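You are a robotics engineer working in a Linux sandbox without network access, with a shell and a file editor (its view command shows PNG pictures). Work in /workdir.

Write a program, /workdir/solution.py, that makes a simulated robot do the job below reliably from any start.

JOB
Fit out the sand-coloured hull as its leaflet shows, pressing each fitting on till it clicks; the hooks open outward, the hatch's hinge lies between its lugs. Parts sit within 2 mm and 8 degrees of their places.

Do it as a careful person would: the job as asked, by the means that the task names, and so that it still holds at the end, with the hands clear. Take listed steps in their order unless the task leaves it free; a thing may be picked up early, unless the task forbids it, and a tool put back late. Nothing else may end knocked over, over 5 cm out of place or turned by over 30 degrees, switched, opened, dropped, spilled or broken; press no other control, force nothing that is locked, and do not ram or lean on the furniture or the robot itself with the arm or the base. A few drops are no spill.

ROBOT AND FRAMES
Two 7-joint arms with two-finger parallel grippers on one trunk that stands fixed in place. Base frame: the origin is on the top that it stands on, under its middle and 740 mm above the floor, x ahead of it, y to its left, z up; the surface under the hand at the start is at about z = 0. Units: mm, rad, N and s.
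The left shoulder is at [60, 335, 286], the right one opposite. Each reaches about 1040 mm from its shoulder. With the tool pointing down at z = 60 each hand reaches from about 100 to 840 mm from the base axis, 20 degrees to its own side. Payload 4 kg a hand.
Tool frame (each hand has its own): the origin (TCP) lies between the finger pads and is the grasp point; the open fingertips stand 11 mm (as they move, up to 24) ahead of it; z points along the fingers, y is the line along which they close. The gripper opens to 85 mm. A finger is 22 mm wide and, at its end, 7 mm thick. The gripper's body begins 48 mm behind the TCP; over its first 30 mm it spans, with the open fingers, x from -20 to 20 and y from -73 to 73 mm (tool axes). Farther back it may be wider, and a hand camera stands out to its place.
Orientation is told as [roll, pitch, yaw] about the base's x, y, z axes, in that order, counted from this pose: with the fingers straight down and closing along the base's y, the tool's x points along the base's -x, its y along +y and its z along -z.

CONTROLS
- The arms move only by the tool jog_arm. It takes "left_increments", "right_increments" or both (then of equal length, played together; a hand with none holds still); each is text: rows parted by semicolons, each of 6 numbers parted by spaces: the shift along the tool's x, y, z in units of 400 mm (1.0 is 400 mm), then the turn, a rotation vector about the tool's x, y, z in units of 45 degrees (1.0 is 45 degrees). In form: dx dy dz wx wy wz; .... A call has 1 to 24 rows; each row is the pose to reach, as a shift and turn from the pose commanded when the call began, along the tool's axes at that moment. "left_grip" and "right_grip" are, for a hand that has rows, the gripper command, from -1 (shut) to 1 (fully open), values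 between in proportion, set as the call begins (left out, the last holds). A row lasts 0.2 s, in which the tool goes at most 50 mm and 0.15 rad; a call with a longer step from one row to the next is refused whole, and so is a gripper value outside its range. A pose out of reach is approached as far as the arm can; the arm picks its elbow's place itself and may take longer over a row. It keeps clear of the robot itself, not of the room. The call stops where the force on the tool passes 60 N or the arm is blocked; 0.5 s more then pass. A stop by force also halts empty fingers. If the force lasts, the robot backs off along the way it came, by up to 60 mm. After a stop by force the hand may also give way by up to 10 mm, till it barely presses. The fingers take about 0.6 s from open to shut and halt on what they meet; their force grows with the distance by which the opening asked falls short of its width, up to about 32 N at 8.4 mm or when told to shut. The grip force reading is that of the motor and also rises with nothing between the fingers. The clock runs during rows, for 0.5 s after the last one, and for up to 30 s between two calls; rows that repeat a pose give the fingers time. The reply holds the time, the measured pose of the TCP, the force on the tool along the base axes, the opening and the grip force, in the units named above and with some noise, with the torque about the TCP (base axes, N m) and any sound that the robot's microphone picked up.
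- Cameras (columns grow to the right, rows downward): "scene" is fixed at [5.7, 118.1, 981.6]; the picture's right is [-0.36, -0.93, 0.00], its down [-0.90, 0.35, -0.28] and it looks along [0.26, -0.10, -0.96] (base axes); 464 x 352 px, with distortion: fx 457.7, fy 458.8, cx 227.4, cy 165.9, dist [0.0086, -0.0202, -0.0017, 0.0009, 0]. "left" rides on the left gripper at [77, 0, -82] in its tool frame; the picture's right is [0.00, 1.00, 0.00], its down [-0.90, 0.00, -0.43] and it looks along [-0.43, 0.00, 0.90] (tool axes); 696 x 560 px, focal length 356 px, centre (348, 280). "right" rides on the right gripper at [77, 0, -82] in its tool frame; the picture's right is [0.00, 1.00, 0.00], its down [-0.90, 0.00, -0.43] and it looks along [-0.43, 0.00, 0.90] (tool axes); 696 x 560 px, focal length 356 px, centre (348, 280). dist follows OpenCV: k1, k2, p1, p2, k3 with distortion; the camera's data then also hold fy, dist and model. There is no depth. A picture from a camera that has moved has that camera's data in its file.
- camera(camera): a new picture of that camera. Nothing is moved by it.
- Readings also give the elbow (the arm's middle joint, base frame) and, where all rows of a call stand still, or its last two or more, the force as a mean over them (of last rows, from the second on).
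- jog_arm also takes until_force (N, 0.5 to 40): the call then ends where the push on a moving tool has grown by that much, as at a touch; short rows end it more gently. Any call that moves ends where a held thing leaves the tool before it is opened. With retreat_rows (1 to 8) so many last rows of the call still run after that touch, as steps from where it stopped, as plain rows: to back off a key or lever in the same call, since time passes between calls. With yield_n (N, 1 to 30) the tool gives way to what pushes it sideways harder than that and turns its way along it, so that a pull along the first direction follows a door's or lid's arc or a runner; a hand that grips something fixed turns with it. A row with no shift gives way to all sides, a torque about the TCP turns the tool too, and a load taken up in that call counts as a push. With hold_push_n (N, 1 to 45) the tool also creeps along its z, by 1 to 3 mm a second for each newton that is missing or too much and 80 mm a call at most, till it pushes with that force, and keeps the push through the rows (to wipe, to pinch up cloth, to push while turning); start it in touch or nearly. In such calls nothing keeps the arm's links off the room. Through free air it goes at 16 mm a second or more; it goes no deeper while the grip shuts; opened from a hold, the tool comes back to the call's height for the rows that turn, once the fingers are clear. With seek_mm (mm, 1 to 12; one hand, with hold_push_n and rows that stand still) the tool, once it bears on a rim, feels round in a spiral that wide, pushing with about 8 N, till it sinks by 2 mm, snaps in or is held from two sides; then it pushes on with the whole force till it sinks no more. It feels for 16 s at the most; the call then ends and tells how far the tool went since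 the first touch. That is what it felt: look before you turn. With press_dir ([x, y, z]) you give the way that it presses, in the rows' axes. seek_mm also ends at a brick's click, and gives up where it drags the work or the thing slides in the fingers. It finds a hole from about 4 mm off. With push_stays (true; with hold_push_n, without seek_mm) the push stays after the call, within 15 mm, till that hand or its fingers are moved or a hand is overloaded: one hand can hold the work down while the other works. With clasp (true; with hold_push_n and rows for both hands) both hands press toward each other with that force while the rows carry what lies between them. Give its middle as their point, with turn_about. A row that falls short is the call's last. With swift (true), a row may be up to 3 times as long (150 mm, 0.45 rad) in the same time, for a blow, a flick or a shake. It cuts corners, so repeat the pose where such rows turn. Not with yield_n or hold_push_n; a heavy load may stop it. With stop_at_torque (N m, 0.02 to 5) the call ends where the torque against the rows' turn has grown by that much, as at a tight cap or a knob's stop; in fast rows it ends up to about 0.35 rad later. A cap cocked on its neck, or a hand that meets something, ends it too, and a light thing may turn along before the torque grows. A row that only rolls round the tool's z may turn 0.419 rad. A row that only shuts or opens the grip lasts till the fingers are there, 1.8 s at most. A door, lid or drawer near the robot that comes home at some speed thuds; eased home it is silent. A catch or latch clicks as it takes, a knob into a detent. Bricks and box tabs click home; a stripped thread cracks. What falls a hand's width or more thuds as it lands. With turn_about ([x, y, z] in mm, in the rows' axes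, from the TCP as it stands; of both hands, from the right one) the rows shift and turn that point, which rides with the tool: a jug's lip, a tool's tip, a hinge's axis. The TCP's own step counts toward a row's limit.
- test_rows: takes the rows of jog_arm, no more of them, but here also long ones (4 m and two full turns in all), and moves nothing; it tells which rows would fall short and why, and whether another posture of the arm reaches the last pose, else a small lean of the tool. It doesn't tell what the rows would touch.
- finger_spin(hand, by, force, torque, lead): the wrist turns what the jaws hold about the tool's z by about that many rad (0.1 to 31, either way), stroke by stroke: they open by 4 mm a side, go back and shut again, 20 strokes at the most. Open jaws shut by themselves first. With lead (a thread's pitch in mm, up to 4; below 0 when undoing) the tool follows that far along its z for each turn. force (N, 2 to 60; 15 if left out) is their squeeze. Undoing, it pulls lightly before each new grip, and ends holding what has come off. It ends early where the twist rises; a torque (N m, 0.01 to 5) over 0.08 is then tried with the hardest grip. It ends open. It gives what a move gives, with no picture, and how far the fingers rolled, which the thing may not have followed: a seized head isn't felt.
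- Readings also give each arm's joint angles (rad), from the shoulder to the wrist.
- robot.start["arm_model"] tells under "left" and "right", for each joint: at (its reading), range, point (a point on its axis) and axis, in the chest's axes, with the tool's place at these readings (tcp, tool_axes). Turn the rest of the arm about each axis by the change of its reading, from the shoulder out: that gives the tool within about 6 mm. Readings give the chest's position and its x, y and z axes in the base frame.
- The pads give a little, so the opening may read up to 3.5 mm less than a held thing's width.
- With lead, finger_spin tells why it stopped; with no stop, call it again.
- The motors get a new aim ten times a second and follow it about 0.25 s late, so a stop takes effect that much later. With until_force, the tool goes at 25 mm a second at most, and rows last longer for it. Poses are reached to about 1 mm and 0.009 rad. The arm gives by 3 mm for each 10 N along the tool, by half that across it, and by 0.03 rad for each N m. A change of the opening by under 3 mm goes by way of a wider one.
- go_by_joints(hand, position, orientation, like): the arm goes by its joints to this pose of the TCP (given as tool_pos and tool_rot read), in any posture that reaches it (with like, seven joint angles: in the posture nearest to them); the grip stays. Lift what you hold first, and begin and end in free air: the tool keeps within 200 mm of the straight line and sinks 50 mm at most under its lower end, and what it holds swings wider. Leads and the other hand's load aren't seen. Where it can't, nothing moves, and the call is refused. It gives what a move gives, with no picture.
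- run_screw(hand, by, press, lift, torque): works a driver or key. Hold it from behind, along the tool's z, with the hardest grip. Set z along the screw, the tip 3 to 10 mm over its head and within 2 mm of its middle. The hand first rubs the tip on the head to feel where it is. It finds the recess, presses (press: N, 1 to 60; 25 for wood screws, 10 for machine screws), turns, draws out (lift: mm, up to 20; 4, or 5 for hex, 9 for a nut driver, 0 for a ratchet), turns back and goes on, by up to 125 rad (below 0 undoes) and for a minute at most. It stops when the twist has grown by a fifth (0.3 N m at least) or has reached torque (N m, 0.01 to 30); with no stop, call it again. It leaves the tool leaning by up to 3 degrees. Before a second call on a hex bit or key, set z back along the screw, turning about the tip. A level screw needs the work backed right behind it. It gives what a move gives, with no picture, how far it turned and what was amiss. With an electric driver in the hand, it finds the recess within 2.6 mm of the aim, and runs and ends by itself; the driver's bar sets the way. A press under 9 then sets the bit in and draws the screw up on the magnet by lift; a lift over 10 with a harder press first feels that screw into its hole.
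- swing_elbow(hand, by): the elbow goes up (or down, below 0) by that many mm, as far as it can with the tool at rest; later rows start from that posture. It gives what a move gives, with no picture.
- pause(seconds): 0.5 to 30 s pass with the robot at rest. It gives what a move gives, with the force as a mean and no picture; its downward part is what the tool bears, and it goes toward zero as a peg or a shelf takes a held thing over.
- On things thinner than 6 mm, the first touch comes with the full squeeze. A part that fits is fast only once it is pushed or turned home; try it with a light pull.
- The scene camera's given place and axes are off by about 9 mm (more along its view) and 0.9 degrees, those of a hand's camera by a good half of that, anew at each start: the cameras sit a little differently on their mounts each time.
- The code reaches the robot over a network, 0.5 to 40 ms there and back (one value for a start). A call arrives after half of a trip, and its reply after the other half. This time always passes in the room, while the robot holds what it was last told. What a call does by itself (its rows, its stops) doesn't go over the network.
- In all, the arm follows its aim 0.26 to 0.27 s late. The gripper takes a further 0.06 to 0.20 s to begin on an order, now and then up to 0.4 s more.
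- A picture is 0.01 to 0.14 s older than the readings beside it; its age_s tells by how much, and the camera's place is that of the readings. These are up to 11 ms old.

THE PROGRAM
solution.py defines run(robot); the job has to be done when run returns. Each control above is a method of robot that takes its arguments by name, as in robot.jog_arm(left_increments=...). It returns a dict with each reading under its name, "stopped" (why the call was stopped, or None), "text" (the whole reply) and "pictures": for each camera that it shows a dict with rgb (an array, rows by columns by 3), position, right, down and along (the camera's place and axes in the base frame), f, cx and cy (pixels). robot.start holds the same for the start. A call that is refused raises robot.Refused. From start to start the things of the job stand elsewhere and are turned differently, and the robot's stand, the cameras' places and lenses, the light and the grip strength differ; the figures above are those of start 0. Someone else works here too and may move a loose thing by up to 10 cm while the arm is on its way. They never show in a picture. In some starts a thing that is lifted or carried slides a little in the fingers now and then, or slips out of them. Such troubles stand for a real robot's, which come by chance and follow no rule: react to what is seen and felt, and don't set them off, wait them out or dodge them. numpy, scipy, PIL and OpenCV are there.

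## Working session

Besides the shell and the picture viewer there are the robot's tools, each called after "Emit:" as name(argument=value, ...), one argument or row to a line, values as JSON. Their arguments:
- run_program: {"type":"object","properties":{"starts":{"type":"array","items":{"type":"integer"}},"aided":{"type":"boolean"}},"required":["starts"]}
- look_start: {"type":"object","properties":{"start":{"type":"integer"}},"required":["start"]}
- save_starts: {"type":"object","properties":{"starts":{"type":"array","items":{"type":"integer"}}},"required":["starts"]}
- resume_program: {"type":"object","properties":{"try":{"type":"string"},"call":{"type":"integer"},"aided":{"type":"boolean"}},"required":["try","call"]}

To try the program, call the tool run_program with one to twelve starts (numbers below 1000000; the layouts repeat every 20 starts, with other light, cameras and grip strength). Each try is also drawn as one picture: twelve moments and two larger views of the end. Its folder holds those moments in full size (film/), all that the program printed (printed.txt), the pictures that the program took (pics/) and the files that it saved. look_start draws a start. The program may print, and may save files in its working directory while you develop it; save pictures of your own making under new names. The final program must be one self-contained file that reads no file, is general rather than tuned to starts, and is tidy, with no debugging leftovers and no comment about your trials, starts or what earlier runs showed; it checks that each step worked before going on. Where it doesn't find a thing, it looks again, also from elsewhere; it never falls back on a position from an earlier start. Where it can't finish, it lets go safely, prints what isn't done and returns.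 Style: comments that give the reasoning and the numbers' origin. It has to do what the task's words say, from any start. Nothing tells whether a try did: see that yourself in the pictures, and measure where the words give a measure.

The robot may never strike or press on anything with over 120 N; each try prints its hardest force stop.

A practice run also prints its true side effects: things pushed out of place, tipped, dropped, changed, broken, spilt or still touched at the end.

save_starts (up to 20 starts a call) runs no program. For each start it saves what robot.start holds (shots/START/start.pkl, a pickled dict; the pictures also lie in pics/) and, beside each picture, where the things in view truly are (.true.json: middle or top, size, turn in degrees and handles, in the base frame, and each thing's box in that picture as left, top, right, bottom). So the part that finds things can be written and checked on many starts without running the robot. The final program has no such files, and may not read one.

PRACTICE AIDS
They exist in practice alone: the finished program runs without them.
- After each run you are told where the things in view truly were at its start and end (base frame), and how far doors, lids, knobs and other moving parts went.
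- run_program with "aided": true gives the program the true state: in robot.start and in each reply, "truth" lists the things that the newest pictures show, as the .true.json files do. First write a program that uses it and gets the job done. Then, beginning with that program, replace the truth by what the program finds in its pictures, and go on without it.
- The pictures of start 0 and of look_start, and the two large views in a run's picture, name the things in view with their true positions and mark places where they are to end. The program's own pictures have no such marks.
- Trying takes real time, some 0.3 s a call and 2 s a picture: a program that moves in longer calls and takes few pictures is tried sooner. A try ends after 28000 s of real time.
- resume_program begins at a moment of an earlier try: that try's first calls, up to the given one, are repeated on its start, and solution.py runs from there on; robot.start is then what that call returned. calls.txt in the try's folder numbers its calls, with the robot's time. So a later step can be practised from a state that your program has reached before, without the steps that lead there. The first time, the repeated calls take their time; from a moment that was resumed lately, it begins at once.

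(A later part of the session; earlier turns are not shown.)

Emit:
run_program(
  starts=[6,7,8,9,14,17],
  aided=true,
)

```text
start 6: the program ran to its end; ended at 2852 s after 1448 calls; force stops 0; side effects: none; picture: runs/024_start6/film.png
truly, at the start (base frame, mm): large mud flap middle [201.0, 286.0, 27.0], turned -64.0 degrees; large mud flap middle [217.0, 253.0, 27.0], turned -64.0 degrees; large mud flap middle [233.0, 221.0, 27.0], turned -64.0 degrees; large mud flap middle [249.0, 189.0, 27.0], turned -64.0 degrees; large tow hook middle [204.0, -100.0, 19.0], turned 154.0 degrees; large tow hook middle [277.0, -60.0, 19.0], turned 87.0 degrees; large spare wheel middle [359.0, 288.0, 7.0], turned -118.0 degrees; large armour plate middle [192.0, 47.0, 5.0], turned -175.0 degrees; large hatch cover middle [170.0, -51.0, 6.0], turned -17.0 degrees; large stowage box middle [222.0, -215.0, 11.0], turned -81.0 degrees; large sand-coloured hull middle [415.0, 65.0, 36.0], turned -90.0 degrees; fittings rack middle [241.0, 205.0, 8.0], turned -64.0 degrees; leaflet middle [642.0, 72.0, 133.0], turned -89.0 degrees; road wheel middle [409.0, -268.0, 10.0], turned -90.0 degrees; road wheel middle [337.0, -268.0, 10.0], turned -90.0 degrees; toothed drive wheel middle [481.0, -268.0, 10.0], turned -90.0 degrees
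truly, at the end (base frame, mm): large mud flap middle [468.0, 217.0, 35.0], turned -90.0 degrees; large mud flap middle [364.0, 217.0, 35.0], turned -90.0 degrees; large mud flap middle [362.0, -97.0, 35.0], turned -89.0 degrees; large mud flap middle [466.0, -97.0, 35.0], turned -91.0 degrees; large tow hook middle [430.0, -99.0, 43.0], turned -90.0 degrees; large tow hook middle [398.0, -98.0, 43.0], turned -90.0 degrees; large spare wheel middle [414.0, -60.0, 59.0], turned -69.0 degrees; large armour plate middle [415.0, 40.0, 57.0], turned -90.0 degrees; large hatch cover middle [415.0, 127.0, 58.0], turned -91.0 degrees; large stowage box middle [416.0, 222.0, 41.0], turned 90.0 degrees
All ten fittings have clicked on and sit in their places.

start 7: the program ran to its end; ended at 4332 s after 2095 calls; force stops 0; side effects: none; picture: runs/024_start7/film.png
truly, at the start (base frame, mm): large mud flap middle [254.0, 307.0, 27.0], turned -94.0 degrees; large mud flap middle [251.0, 271.0, 27.0], turned -94.0 degrees; large mud flap middle [248.0, 235.0, 27.0], turned -94.0 degrees; large mud flap middle [246.0, 199.0, 27.0], turned -94.0 degrees; large tow hook middle [242.0, 160.0, 26.0], turned -94.0 degrees; large tow hook middle [240.0, 124.0, 26.0], turned -94.0 degrees; large spare wheel middle [317.0, 178.0, 7.0], turned 73.0 degrees; large armour plate middle [164.0, -179.0, 5.0], turned -48.0 degrees; large hatch cover middle [205.0, 18.0, 6.0], turned 22.0 degrees; large stowage box middle [363.0, -176.0, 11.0], turned 72.0 degrees; large sand-coloured hull middle [415.0, 65.0, 36.0], turned -90.0 degrees; fittings rack middle [247.0, 217.0, 8.0], turned -94.0 degrees; leaflet middle [621.0, 132.0, 133.0], turned -87.0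 degrees; road wheel middle [409.0, -268.0, 10.0], turned -90.0 degrees; road wheel middle [337.0, -268.0, 10.0], turned -90.0 degrees; toothed drive wheel middle [481.0, -268.0, 10.0], turned -90.0 degrees
truly, at the end (base frame, mm): large mud flap middle [150.0, -14.0, 19.0], turned -90.0 degrees; large mud flap middle [364.0, 217.0, 35.0], turned 90.0 degrees; large tow hook middle [399.0, -99.0, 43.0], turned -90.0 degrees; large tow hook middle [431.0, -99.0, 43.0], turned -91.0 degrees; large spare wheel middle [415.0, -60.0, 59.0], turned -25.0 degrees; large armour plate middle [415.0, 40.0, 57.0], turned -90.0 degrees; large hatch cover middle [416.0, 127.0, 58.0], turned -90.0 degrees; large stowage box middle [416.0, 222.0, 41.0], turned -90.0 degrees
GAVE UP 8 mud flap: it slipped out of the fingers
Not fitted: mud flap.

start 8: the program ran to its end; ended at 3074 s after 1547 calls; force stops 0; side effects: none; picture: runs/024_start8/film.png
truly, at the start (base frame, mm): large mud flap middle [307.0, 296.0, 27.0], turned -97.0 degrees; large mud flap middle [302.0, 260.0, 27.0], turned -97.0 degrees; large mud flap middle [298.0, 225.0, 27.0], turned -97.0 degrees; large mud flap middle [293.0, 189.0, 27.0], turned -97.0 degrees; large tow hook middle [276.0, 54.0, 19.0], turned -126.0 degrees; large tow hook middle [284.0, 114.0, 26.0], turned -97.0 degrees; large spare wheel middle [214.0, 192.0, 7.0], turned 78.0 degrees; large armour plate middle [367.0, -185.0, 5.0], turned 65.0 degrees; large hatch cover middle [274.0, -106.0, 6.0], turned 121.0 degrees; large stowage box middle [178.0, -56.0, 11.0], turned -171.0 degrees; large sand-coloured hull middle [415.0, 65.0, 36.0], turned -90.0 degrees; leaflet middle [620.0,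 144.0, 133.0], turned -89.0 degrees; fittings rack middle [296.0, 207.0, 8.0], turned -97.0 degrees; road wheel middle [409.0, -268.0, 10.0], turned -90.0 degrees; road wheel middle [337.0, -268.0, 10.0], turned -90.0 degrees; toothed drive wheel middle [481.0, -268.0, 10.0], turned -90.0 degrees
truly, at the end (base frame, mm): large mud flap middle [467.0, 217.0, 35.0], turned 90.0 degrees; large mud flap middle [363.0, 217.0, 35.0], turned 90.0 degrees; large mud flap middle [363.0, -97.0, 35.0], turned 90.0 degrees; large mud flap middle [467.0, -97.0, 35.0], turned -90.0 degrees; large tow hook middle [431.0, -99.0, 43.0], turned -90.0 degrees; large tow hook middle [399.0, -99.0, 43.0], turned -90.0 degrees; large spare wheel middle [415.0, -60.0, 59.0], turned 92.0 degrees; large armour plate middle [415.0, 40.0, 57.0], turned 90.0 degrees; large hatch cover middle [415.0, 127.0, 58.0], turned -91.0 degrees; large stowage box middle [415.0, 222.0, 41.0], turned -90.0 degrees
All ten fittings have clicked on and sit in their places.

start 9: the program ran to its end; ended at 3093 s after 1521 calls; force stops 0; side effects: none; picture: runs/024_start9/film.png
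truly, at the start (base frame, mm): large mud flap middle [284.0, 250.0, 27.0], turned -92.0 degrees; large mud flap middle [283.0, 214.0, 27.0], turned -92.0 degrees; large mud flap middle [282.0, 178.0, 27.0], turned -92.0 degrees; large mud flap middle [280.0, 142.0, 27.0], turned -92.0 degrees; large tow hook middle [267.0, 15.0, 19.0], turned -41.0 degrees; large tow hook middle [277.0, 67.0, 26.0], turned -92.0 degrees; large spare wheel middle [271.0, -39.0, 7.0], turned -7.0 degrees; large armour plate middle [162.0, -179.0, 5.0], turned -46.0 degrees; large hatch cover middle [144.0, 103.0, 6.0], turned -19.0 degrees; large stowage box middle [235.0, -97.0, 11.0], turned -143.0 degrees; fittings rack middle [281.0, 160.0, 8.0], turned -92.0 degrees; large sand-coloured hull middle [415.0, 65.0, 36.0], turned -90.0 degrees; leaflet middle [616.0, 49.0, 133.0], turned -87.0 degrees; road wheel middle [409.0, -268.0, 10.0], turned -90.0 degrees; road wheel middle [337.0, -268.0, 10.0], turned -90.0 degrees; toothed drive wheel middle [481.0, -268.0, 10.0], turned -90.0 degrees
truly, at the end (base frame, mm): large mud flap middle [364.0, 216.0, 35.0], turned -90.0 degrees; large mud flap middle [468.0, 216.0, 35.0], turned -91.0 degrees; large mud flap middle [363.0, -98.0, 35.0], turned 90.0 degrees; large mud flap middle [467.0, -98.0, 35.0], turned 90.0 degrees; large tow hook middle [399.0, -99.0, 43.0], turned -90.0 degrees; large tow hook middle [431.0, -99.0, 43.0], turned -90.0 degrees; large spare wheel middle [415.0, -61.0, 59.0], turned 57.0 degrees; large armour plate middle [415.0, 39.0, 57.0], turned -90.0 degrees; large hatch cover middle [415.0, 126.0, 58.0], turned -90.0 degrees; large stowage box middle [416.0, 221.0, 41.0], turned 90.0 degrees
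All ten fittings have clicked on and sit in their places.

start 14: the program ran to its end; ended at 2715 s after 1389 calls; force stops 0; side effects: none; picture: runs/024_start14/film.png
truly, at the start (base frame, mm): large mud flap middle [292.0, 277.0, 27.0], turned -103.0 degrees; large mud flap middle [284.0, 242.0, 27.0], turned -103.0 degrees; large mud flap middle [276.0, 207.0, 27.0], turned -103.0 degrees; large mud flap middle [267.0, 172.0, 27.0], turned -103.0 degrees; large tow hook middle [258.0, 133.0, 26.0], turned -103.0 degrees; large tow hook middle [250.0, 98.0, 26.0], turned -103.0 degrees; large spare wheel middle [212.0, -70.0, 7.0], turned 33.0 degrees; large armour plate middle [115.0, 30.0, 5.0], turned -6.0 degrees; large hatch cover middle [129.0, 169.0, 6.0], turned 125.0 degrees; large stowage box middle [213.0, -179.0, 11.0], turned 24.0 degrees; large sand-coloured hull middle [415.0, 65.0, 36.0], turned -90.0 degrees; leaflet middle [613.0, 92.0, 133.0], turned -91.0 degrees; fittings rack middle [271.0, 189.0, 8.0], turned -103.0 degrees; road wheel middle [409.0, -268.0, 10.0], turned -90.0 degrees; road wheel middle [337.0, -268.0, 10.0], turned -90.0 degrees; toothed drive wheel middle [481.0, -268.0, 10.0], turned -90.0 degrees
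truly, at the end (base frame, mm): large mud flap middle [363.0, 217.0, 35.0], turned -90.0 degrees; large mud flap middle [467.0, 217.0, 35.0], turned -90.0 degrees; large mud flap middle [362.0, -97.0, 35.0], turned -90.0 degrees; large mud flap middle [466.0, -97.0, 35.0], turned 90.0 degrees; large tow hook middle [398.0, -98.0, 43.0], turned -90.0 degrees; large tow hook middle [430.0, -98.0, 43.0], turned -90.0 degrees; large spare wheel middle [414.0, -60.0, 59.0], turned -65.0 degrees; large armour plate middle [414.0, 40.0, 57.0], turned 90.0 degrees; large hatch cover middle [415.0, 127.0, 58.0], turned -90.0 degrees; large stowage box middle [415.0, 222.0, 41.0], turned 90.0 degrees
All ten fittings have clicked on and sit in their places.

start 17: the program ran to its end; ended at 5910 s after 2588 calls; force stops 0; side effects: big wheel on the floor; picture: runs/024_start17/film.png
truly, at the start (base frame, mm): large mud flap middle [288.0, 253.0, 27.0], turned -90.0 degrees; large mud flap middle [288.0, 217.0, 27.0], turned -90.0 degrees; large mud flap middle [288.0, 181.0, 27.0], turned -90.0 degrees; large mud flap middle [289.0, 145.0, 27.0], turned -90.0 degrees; large tow hook middle [231.0, 40.0, 19.0], turned 88.0 degrees; large tow hook middle [310.0, 96.0, 24.0], turned 66.0 degrees; large spare wheel middle [149.0, -165.0, 7.0], turned -4.0 degrees; large armour plate middle [271.0, -120.0, 5.0], turned -155.0 degrees; large hatch cover middle [202.0, -35.0, 6.0], turned -179.0 degrees; large stowage box middle [201.0, 198.0, 11.0], turned -39.0 degrees; large sand-coloured hull middle [415.0, 65.0, 36.0], turned -90.0 degrees; leaflet middle [612.0, -15.0, 133.0], turned -89.0 degrees; fittings rack middle [288.0, 163.0,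 8.0], turned -90.0 degrees; road wheel middle [409.0, -268.0, 10.0], turned -90.0 degrees; road wheel middle [337.0, -268.0, 10.0], turned -90.0 degrees; toothed drive wheel middle [481.0, -268.0, 10.0], turned -90.0 degrees
truly, at the end (base frame, mm): large mud flap middle [467.0, 216.0, 35.0], turned -90.0 degrees; large mud flap middle [363.0, 216.0, 35.0], turned 89.0 degrees; large mud flap middle [363.0, -98.0, 35.0], turned 90.0 degrees; large mud flap middle [467.0, -98.0, 35.0], turned -90.0 degrees; large tow hook middle [399.0, -99.0, 43.0], turned -90.0 degrees; large tow hook middle [431.0, -99.0, 43.0], turned -91.0 degrees; large armour plate middle [415.0, 39.0, 57.0], turned 90.0 degrees; large hatch cover middle [415.0, 126.0, 58.0], turned -90.0 degrees; large stowage box middle [415.0, 221.0, 41.0], turned 90.0 degrees
GAVE UP 2 spare wheel: it is not to be found
Not fitted: spare wheel.
```

```bash
cd /workdir; ls; wc -l src/*; for s in 7 17; do echo == $s; grep "END\|XX\|!!\|PRESS\|SEARCH\|pop\|DOWN\|FORCED\|GAVE\|DRAG" runs/024_start$s/trace.txt | cut -c1-200 | head -120; done
```

```text
ba.py
bench.py
build.sh
dev.py
dims.py
e1.py
e2.py
e3.py
e4.py
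ed.py
eng.py
force.py
harness.py
hullfit.py
kin.py
lib0.py
m1.py
m2.py
mkres.py
mont.py
only_survey.py
ortho.py
p1.py
pics
prog.py
q1.py
q2.py
q3.py
q4.py
q5.py
q6.py
q7.py
resume.py
rr.sh
runs
s2.py
s3.py
shots
sim.py
solution.py
src
st1.py
start0
t1.py
t2.py
t3.py
t4.py
t5.py
t6.py
t7.py
t8.py
t9.py
v
  193 src/a_geometry.py
  181 src/b_models.py
  431 src/c_vision.py
  275 src/d_arm.py
  149 src/e_plan.py
  602 src/f_job.py
 1831 total
== 7
[76]    FORCED drop at [-27. -25.  75.]
[77] XX attempt Dropped forced
[145]    FORCED drop at [-67.  24.  75.]
[146] XX attempt Dropped forced
[157]    SEARCH hatch cover [347.61  88.42  74.83]
[201] plan 0.5s left DOWN [180.  -35.5  27.7] z[0. 1. 0.] x[-0. -0.  1.] w 36 tip [-6.5  0.   2.1] tilt 50/40 cam [-0.  -0.8 -0.6] spare 14 8 cost 0.47 0.07 q3 -1.1 0.0
[319]    FORCED drop at [ -45. -125.   74.]
[320] XX attempt Dropped forced
[340]    DRAG spare wheel [ 366.8 -137.5   12.7]
[346]    SEARCH spare wheel [ 411.8  -137.49   12.71]
[389] plan 3.2s right DOWN [221.5 -38.9  15. ] z[ 0.5  -0.87 -0.  ] x[-0.75 -0.43  0.5 ] w 30 tip [-3.   5.2 -0.4] tilt 40/50 cam [-0.3  0.6 -0.8] spare 14 8 cost 0.65 0.67 q3 0.35 -0.35
[485]    FORCED drop at [-75. 158.  49.]
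[486] XX attempt Dropped forced
[497]    SEARCH stowage box [339.83 222.01  49.25]
[515]    DRAG stowage box [292.3 192.9  11.3]
[521]    SEARCH stowage box [303.91 149.42  11.32]
[540] plan 3.0s right DOWN [230.5 -39.5  10.9] z[-0.5   0.87  0.  ] x[ 0. -0.  1.] w 40 tip [-1.8  0.  -0.9] tilt 40/50 cam [-0.3  0.6  0.8] spare 14 8 cost 0.53 0.38 q3 -0.35 -0.7
[642]    FORCED drop at [  16. -215.   46.]
[643] XX attempt Dropped forced
[667]    DRAG tow hook [ 430.7 -171.3    7.9]
[673]    SEARCH tow hook [ 423.24 -184.31    7.93]
[746]    FORCED drop at [ -62. -160.   58.]
[747] XX attempt Dropped forced
[758]    SEARCH tow hook [353.59 -95.62  58.7 ]
[776] plan 0.4s right DOWN [212.2 -59.4   6.6] z[ 0.5   0.86 -0.07] x[ 0.87 -0.5   0.  ] w 21 tip [ 4.   1.5 24.5] tilt 4/4 cam [ 0.5  0.9 -0.1] spare 14 8 cost 0.09 0.11 q3 0.0 0.0
[807] plan 0.6s right DOWN [221.6 -46.9   0. ] z[0. 0. 1.] x[0.87 0.5  0.  ] w 21 tip [ 4.  -3.6 18.8] tilt 44/50 cam [ 0.3 -0.6 -0.8] spare 14 8 cost 0.32 0.07 q3 -0.7 0.0
[817] !! refused go_by_joints it found no way there; nothing moved {'hand': 'right', 'position': [235.33775368450466, -62.79930024974513, 45.98771798478903], 'like': [0.18856823537550094, 0.8907386194
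[817] XX attempt Blocked it found no way there; nothing moved
[905]    FORCED drop at [  55. -202.   51.]
[906] XX attempt Dropped forced
[939]    DRAG mud flap [ 466.4 -154.4    2.5]
[947]    SEARCH mud flap [ 474.2  -183.42    2.51]
[977] plan 1.0s left DOWN [225.  -63.6   2.2] z[0. 1. 0.] x[-0. -0.  1.] w 22.0 tip [-1.5  0.  22.5] tilt 0/0 cam [0. 1. 0.] spare 14 8 cost 0.38 0.25 q3 0.0 0.0
[1079]    FORCED drop at [-123. -141.   42.]
[1080] XX attempt Dropped forced
[1120]    >> jog_arm heard: pop
[1122]    PRESS mud flap
[1156]    FORCED drop at [ 52. 191.  50.]
[1157] XX attempt Dropped forced
[1177]    DRAG mud flap [465.7 253.7  18.6]
[1183]    SEARCH mud flap [465.74 298.73  18.57]
[1206] plan 0.4s left DOWN [215.7 -31.1   2.2] z[0.5  0.87 0.  ] x[-0. -0.  1.] w 22.0 tip [-1.5  0.  22.5] tilt 0/0 cam [-0.5 -0.9  0. ] spare 14 8 cost 0.23 0.25 q3 0.0 0.0
[1284]    PRESS mud flap
[1294] XX attempt Setback it has not clicked
[1318] XX attempt Setback it is no longer where it was
[1328]    SEARCH mud flap [467.25 216.68  34.63]
[1424] plan 0.6s right DOWN [225.  -15.   -0.2] z[0. 0. 1.] x[0. 1. 0.] w 22.0 tip [ 6.5  0.  16.3] tilt 50/40 cam [ 0.   0.8 -0.6] spare 14 8 cost 0.40 0.07 q3 0.7 0.0
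[1437] XX attempt Dropped it slipped out of the fingers
[1450]    SEARCH mud flap [239.28 -36.56  13.55]
[1519]    DRAG mud flap [455.  216.4  34.8]
[1525]    SEARCH mud flap [486.79 248.23  34.82]
[1546] plan 0.4s left DOWN [133.9 -24.3   2.2] z[0.87 0.5  0.  ] x[-0. -0.  1.] w 22.0 tip [-0.5  0.  22.5] tilt 1/0 cam [0.9 0.5 0. ] spare 14 8 cost 0.21 0.18 q3 0.35 0.0
[1557] XX attempt Setback the fingers did not close on it
[1577] plan 0.3s right DOWN [150.  -15.   -0.2] z[0. 0. 1.] x[ 0.87 -0.5   0.  ] w 22.0 tip [ 4.9  0.  26.6] tilt 40/50 cam [ 0.6 -0.3 -0.8] spare 7 8 cost 0.59 0.07 q3 0.0 0.0
[1586] XX attempt Setback the right arm was stopped on its way
[1587]    >> jog_arm heard: pop
[1609] plan 0.5s right DOWN [150.  -15.   -0.2] z[0. 0. 1.] x[0.87 0.5  0.  ] w 22.0 tip [ 5.3  0.  19.1] tilt 40/50 cam [-0.6 -0.3  0.8] spare 7 8 cost 0.62 0.14 q3 0.0 -0.35
[1619] XX attempt Setback the right arm was stopped on its way
[1620]    >> jog_arm heard: pop
[1641] plan 0.5s right DOWN [150.  -15.   -0.2] z[0. 0. 1.] x[0.5  0.87 0.  ] w 22.0 tip [ 5.2  0.  26.9] tilt 40/50 cam [-0.3 -0.6  0.8] spare 7 8 cost 0.58 0.14 q3 0.0 -0.35
[1699] XX attempt Dropped it slipped out of the fingers
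[1721] plan 0.5s left DOWN [133.9 -24.3   2.2] z[0.87 0.5  0.  ] x[-0. -0.  1.] w 37.0 tip [-0.5  6.  18.5] tilt 0/0 cam [ 0.5 -0.9  0. ] spare 14 8 cost 0.26 0.18 q3 0.0 0.0
[1765] plan 0.6s right DOWN [150.  -15.   -0.2] z[0. 0. 1.] x[0. 1. 0.] w 22.0 tip [ 6.7  0.  25.9] tilt 50/40 cam [ 0.   0.8 -0.6] spare 14 8 cost 0.31 0.21 q3 -0.35 -0.35
[1789] GAVE UP 8 mud flap: it slipped out of the fingers
[1799] plan 0.7s right DOWN [255.  -30.   -0.2] z[0. 0. 1.] x[ 0.5  -0.87  0.  ] w 22.0 tip [ 5.2  0.  26.9] tilt 40/50 cam [-0.3  0.6  0.8] spare 14 8 cost 0.31 0.28 q3 0.0 -0.7
[1847]    FORCED drop at [-107.  153.   49.]
[1848] XX attempt Dropped forced
[1868]    DRAG mud flap [309.3 215.5  18.6]
[1874]    SEARCH mud flap [298.7  226.07  18.6 ]
[1895] plan 0.5s right DOWN [264.3 -76.1   2.2] z[-0.5   0.87  0.  ] x[ 0. -0.  1.] w 22.0 tip [-1.5  0.  22.5] tilt 0/0 cam [ 0.5 -0.9  0. ] spare 7 8 cost 0.23 0.25 q3 0.0 0.0
[1907] XX attempt Dropped it slipped out of the fingers
[1928] plan 0.3s left DOWN [264.3 -76.1   2.2] z[-0.5   0.87  0.  ] x[ 0. -0.  1.] w 22.0 tip [-1.5  0.  25.5] tilt 0/0 cam [-0.5  0.9  0. ] spare 14 8 cost 0.23 0.32 q3 0.0 0.35
[1946] XX attempt Dropped it slipped out of the fingers
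[1958]    SEARCH mud flap [275.69  -8.93  14.23]
[1976] plan 0.9s right DOWN [255.  -75.   -0.2] z[0. 0. 1.] x[-0.5   0.87  0.  ] w 22.0 tip [ 4.9  0.  26.6] tilt 40/50 cam [ 0.3 -0.6  0.8] spare 14 8 cost 0.33 0.29 q3 -0.35 -1.1
[2094] END real 3614 sim 4332.1 ['snap', 'snap', 'snap', 'snap', 'snap', 'snap', 'snap', 'snap', 'pop', 'snap', 'pop', 'snap', 'pop', 'snap', 'snap'] {'go_by_joints': 1999, 'pause': 304, 'camera': 493
== 17
[69]    FORCED drop at [-69. -23.  74.]
[70] XX attempt Dropped forced
[81]    SEARCH armour plate [345.49  41.36  74.55]
[101] plan 0.6s left DOWN [ 259.5 -120.    25.9] z[-1.  0.  0.] x[-0.  0. -1.] w 44 tip [-13.7   0.    2.1] tilt 44/50 cam [-0.6  0.   0.8] spare 7 8 cost 0.26 0.07 q3 0.0 0.0
[182] XX attempt Setback it does not go on
[286]    FORCED drop at [-47.  57.  75.]
[287] XX attempt Dropped forced
[360]    FORCED drop at [ -43. -141.   75.]
[361] XX attempt Dropped forced
[372]    SEARCH spare wheel [370.3  -76.52  75.  ]
[459] XX attempt Setback it is not to be found
[468]    SEARCH spare wheel None
[546] XX attempt Setback it is not to be found
[555]    SEARCH spare wheel None
[633] XX attempt Setback it is not to be found
[642]    SEARCH spare wheel None
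[720] XX attempt Setback it is not to be found
[729]    SEARCH spare wheel None
[807] XX attempt Setback it is not to be found
[816]    SEARCH spare wheel None
[894] XX attempt Setback it is not to be found
[903]    SEARCH spare wheel None
[981] XX attempt Setback it is not to be found
[990]    SEARCH spare wheel None
[1068] XX attempt Setback it is not to be found
[1077]    SEARCH spare wheel None
[1155] XX attempt Setback it is not to be found
[1164]    SEARCH spare wheel None
[1242] XX attempt Setback it is not to be found
[1251]    SEARCH spare wheel None
[1329] XX attempt Setback it is not to be found
[1338]    SEARCH spare wheel None
[1416] XX attempt Setback it is not to be found
[1425]    SEARCH spare wheel None
[1503] XX attempt Setback it is not to be found
[1512] GAVE UP 2 spare wheel: it is not to be found
[1536]    FORCED drop at [-88. 149.  64.]
[1537] XX attempt Dropped forced
[1548]    SEARCH stowage box [327.1  212.93  64.9 ]
[1566]    DRAG stowage box [293.5 190.6  27.7]
[1572]    SEARCH stowage box [280.53 183.08  27.74]
[1591] plan 1.0s right DOWN [255.  -64.   10.9] z[-0. -1.  0.] x[-0. -0. -1.] w 22 tip [-7.2  2.6 11. ] tilt 15/20 cam [-0.9  0.   0.3] spare 14 8 cost 0.03 0.07 q3 0.0 0.0
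[1687]    FORCED drop at [  15. -180.   56.]
[1688] XX attempt Dropped forced
[1709]    DRAG tow hook [ 412.9 -106.3   21.8]
[1715]    SEARCH tow hook [ 412.89 -151.32   21.85]
[1786]    FORCED drop at [ -29. -160.   58.]
[1787] XX attempt Dropped forced
[1847] XX attempt Setback it is no longer where it was
[1858]    SEARCH mud flap [288.1  145.15  27.51]
[1954]    DRAG mud flap [286.2 165.7  17.8]
[1960]    SEARCH mud flap [242.78 154.07  17.84]
[1998]    FORCED drop at [  52. -185.   51.]
[1999] XX attempt Dropped forced
[2060] plan 0.1s left DOWN [225.  -60.   -0.2] z[0. 0. 1.] x[ 0.5  -0.87  0.  ] w 22.0 tip [ 7.7  0.  27. ] tilt 50/40 cam [ 0.4 -0.7 -0.6] spare 7 8 cost 0.34 0.07 q3 -0.35 0.0
[2108]    FORCED drop at [-111. -145.   57.]
[2109] XX attempt Dropped forced
[2166]    PRESS mud flap
[2203]    FORCED drop at [ 53. 217.  34.]
[2204] XX attempt Dropped forced
[2224]    DRAG mud flap [429.6 278.4  11.9]
[2230]    SEARCH mud flap [441.27 321.91  11.94]
[2231]    >> jog_arm heard: pop
[2259] plan 0.4s right DOWN [225.  -60.   -0.2] z[0. 0. 1.] x[0.5  0.87 0.  ] w 22.0 tip [ 5.2  0.  26.9] tilt 40/50 cam [-0.3 -0.6  0.8] spare 14 8 cost 0.55 0.21 q3 0.0 0.7
[2349]    FORCED drop at [-81. 151.  50.]
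[2350] XX attempt Dropped forced
[2370]    DRAG mud flap [327.9 216.   16.6]
[2376]    SEARCH mud flap [312.89 215.98  16.64]
[2422]    >> jog_arm heard: pop
[2423]    PRESS mud flap
[2452]    PRESS mud flap
[2457]    >> go_by_joints heard: pop
[2460]    PRESS mud flap
[2468]    PRESS mud flap
[2476]    PRESS mud flap
[2484]    PRESS tow hook
[2492]    PRESS tow hook
[2588] END real 4871 sim 5909.8 ['snap', 'snap', 'snap', 'snap', 'snap', 'snap', 'snap', 'pop', 'snap', 'snap', 'pop', 'snap', 'pop', 'snap', 'snap'] {'go_by_joints': 2599, 'pause': 427, 'camera': 724
```

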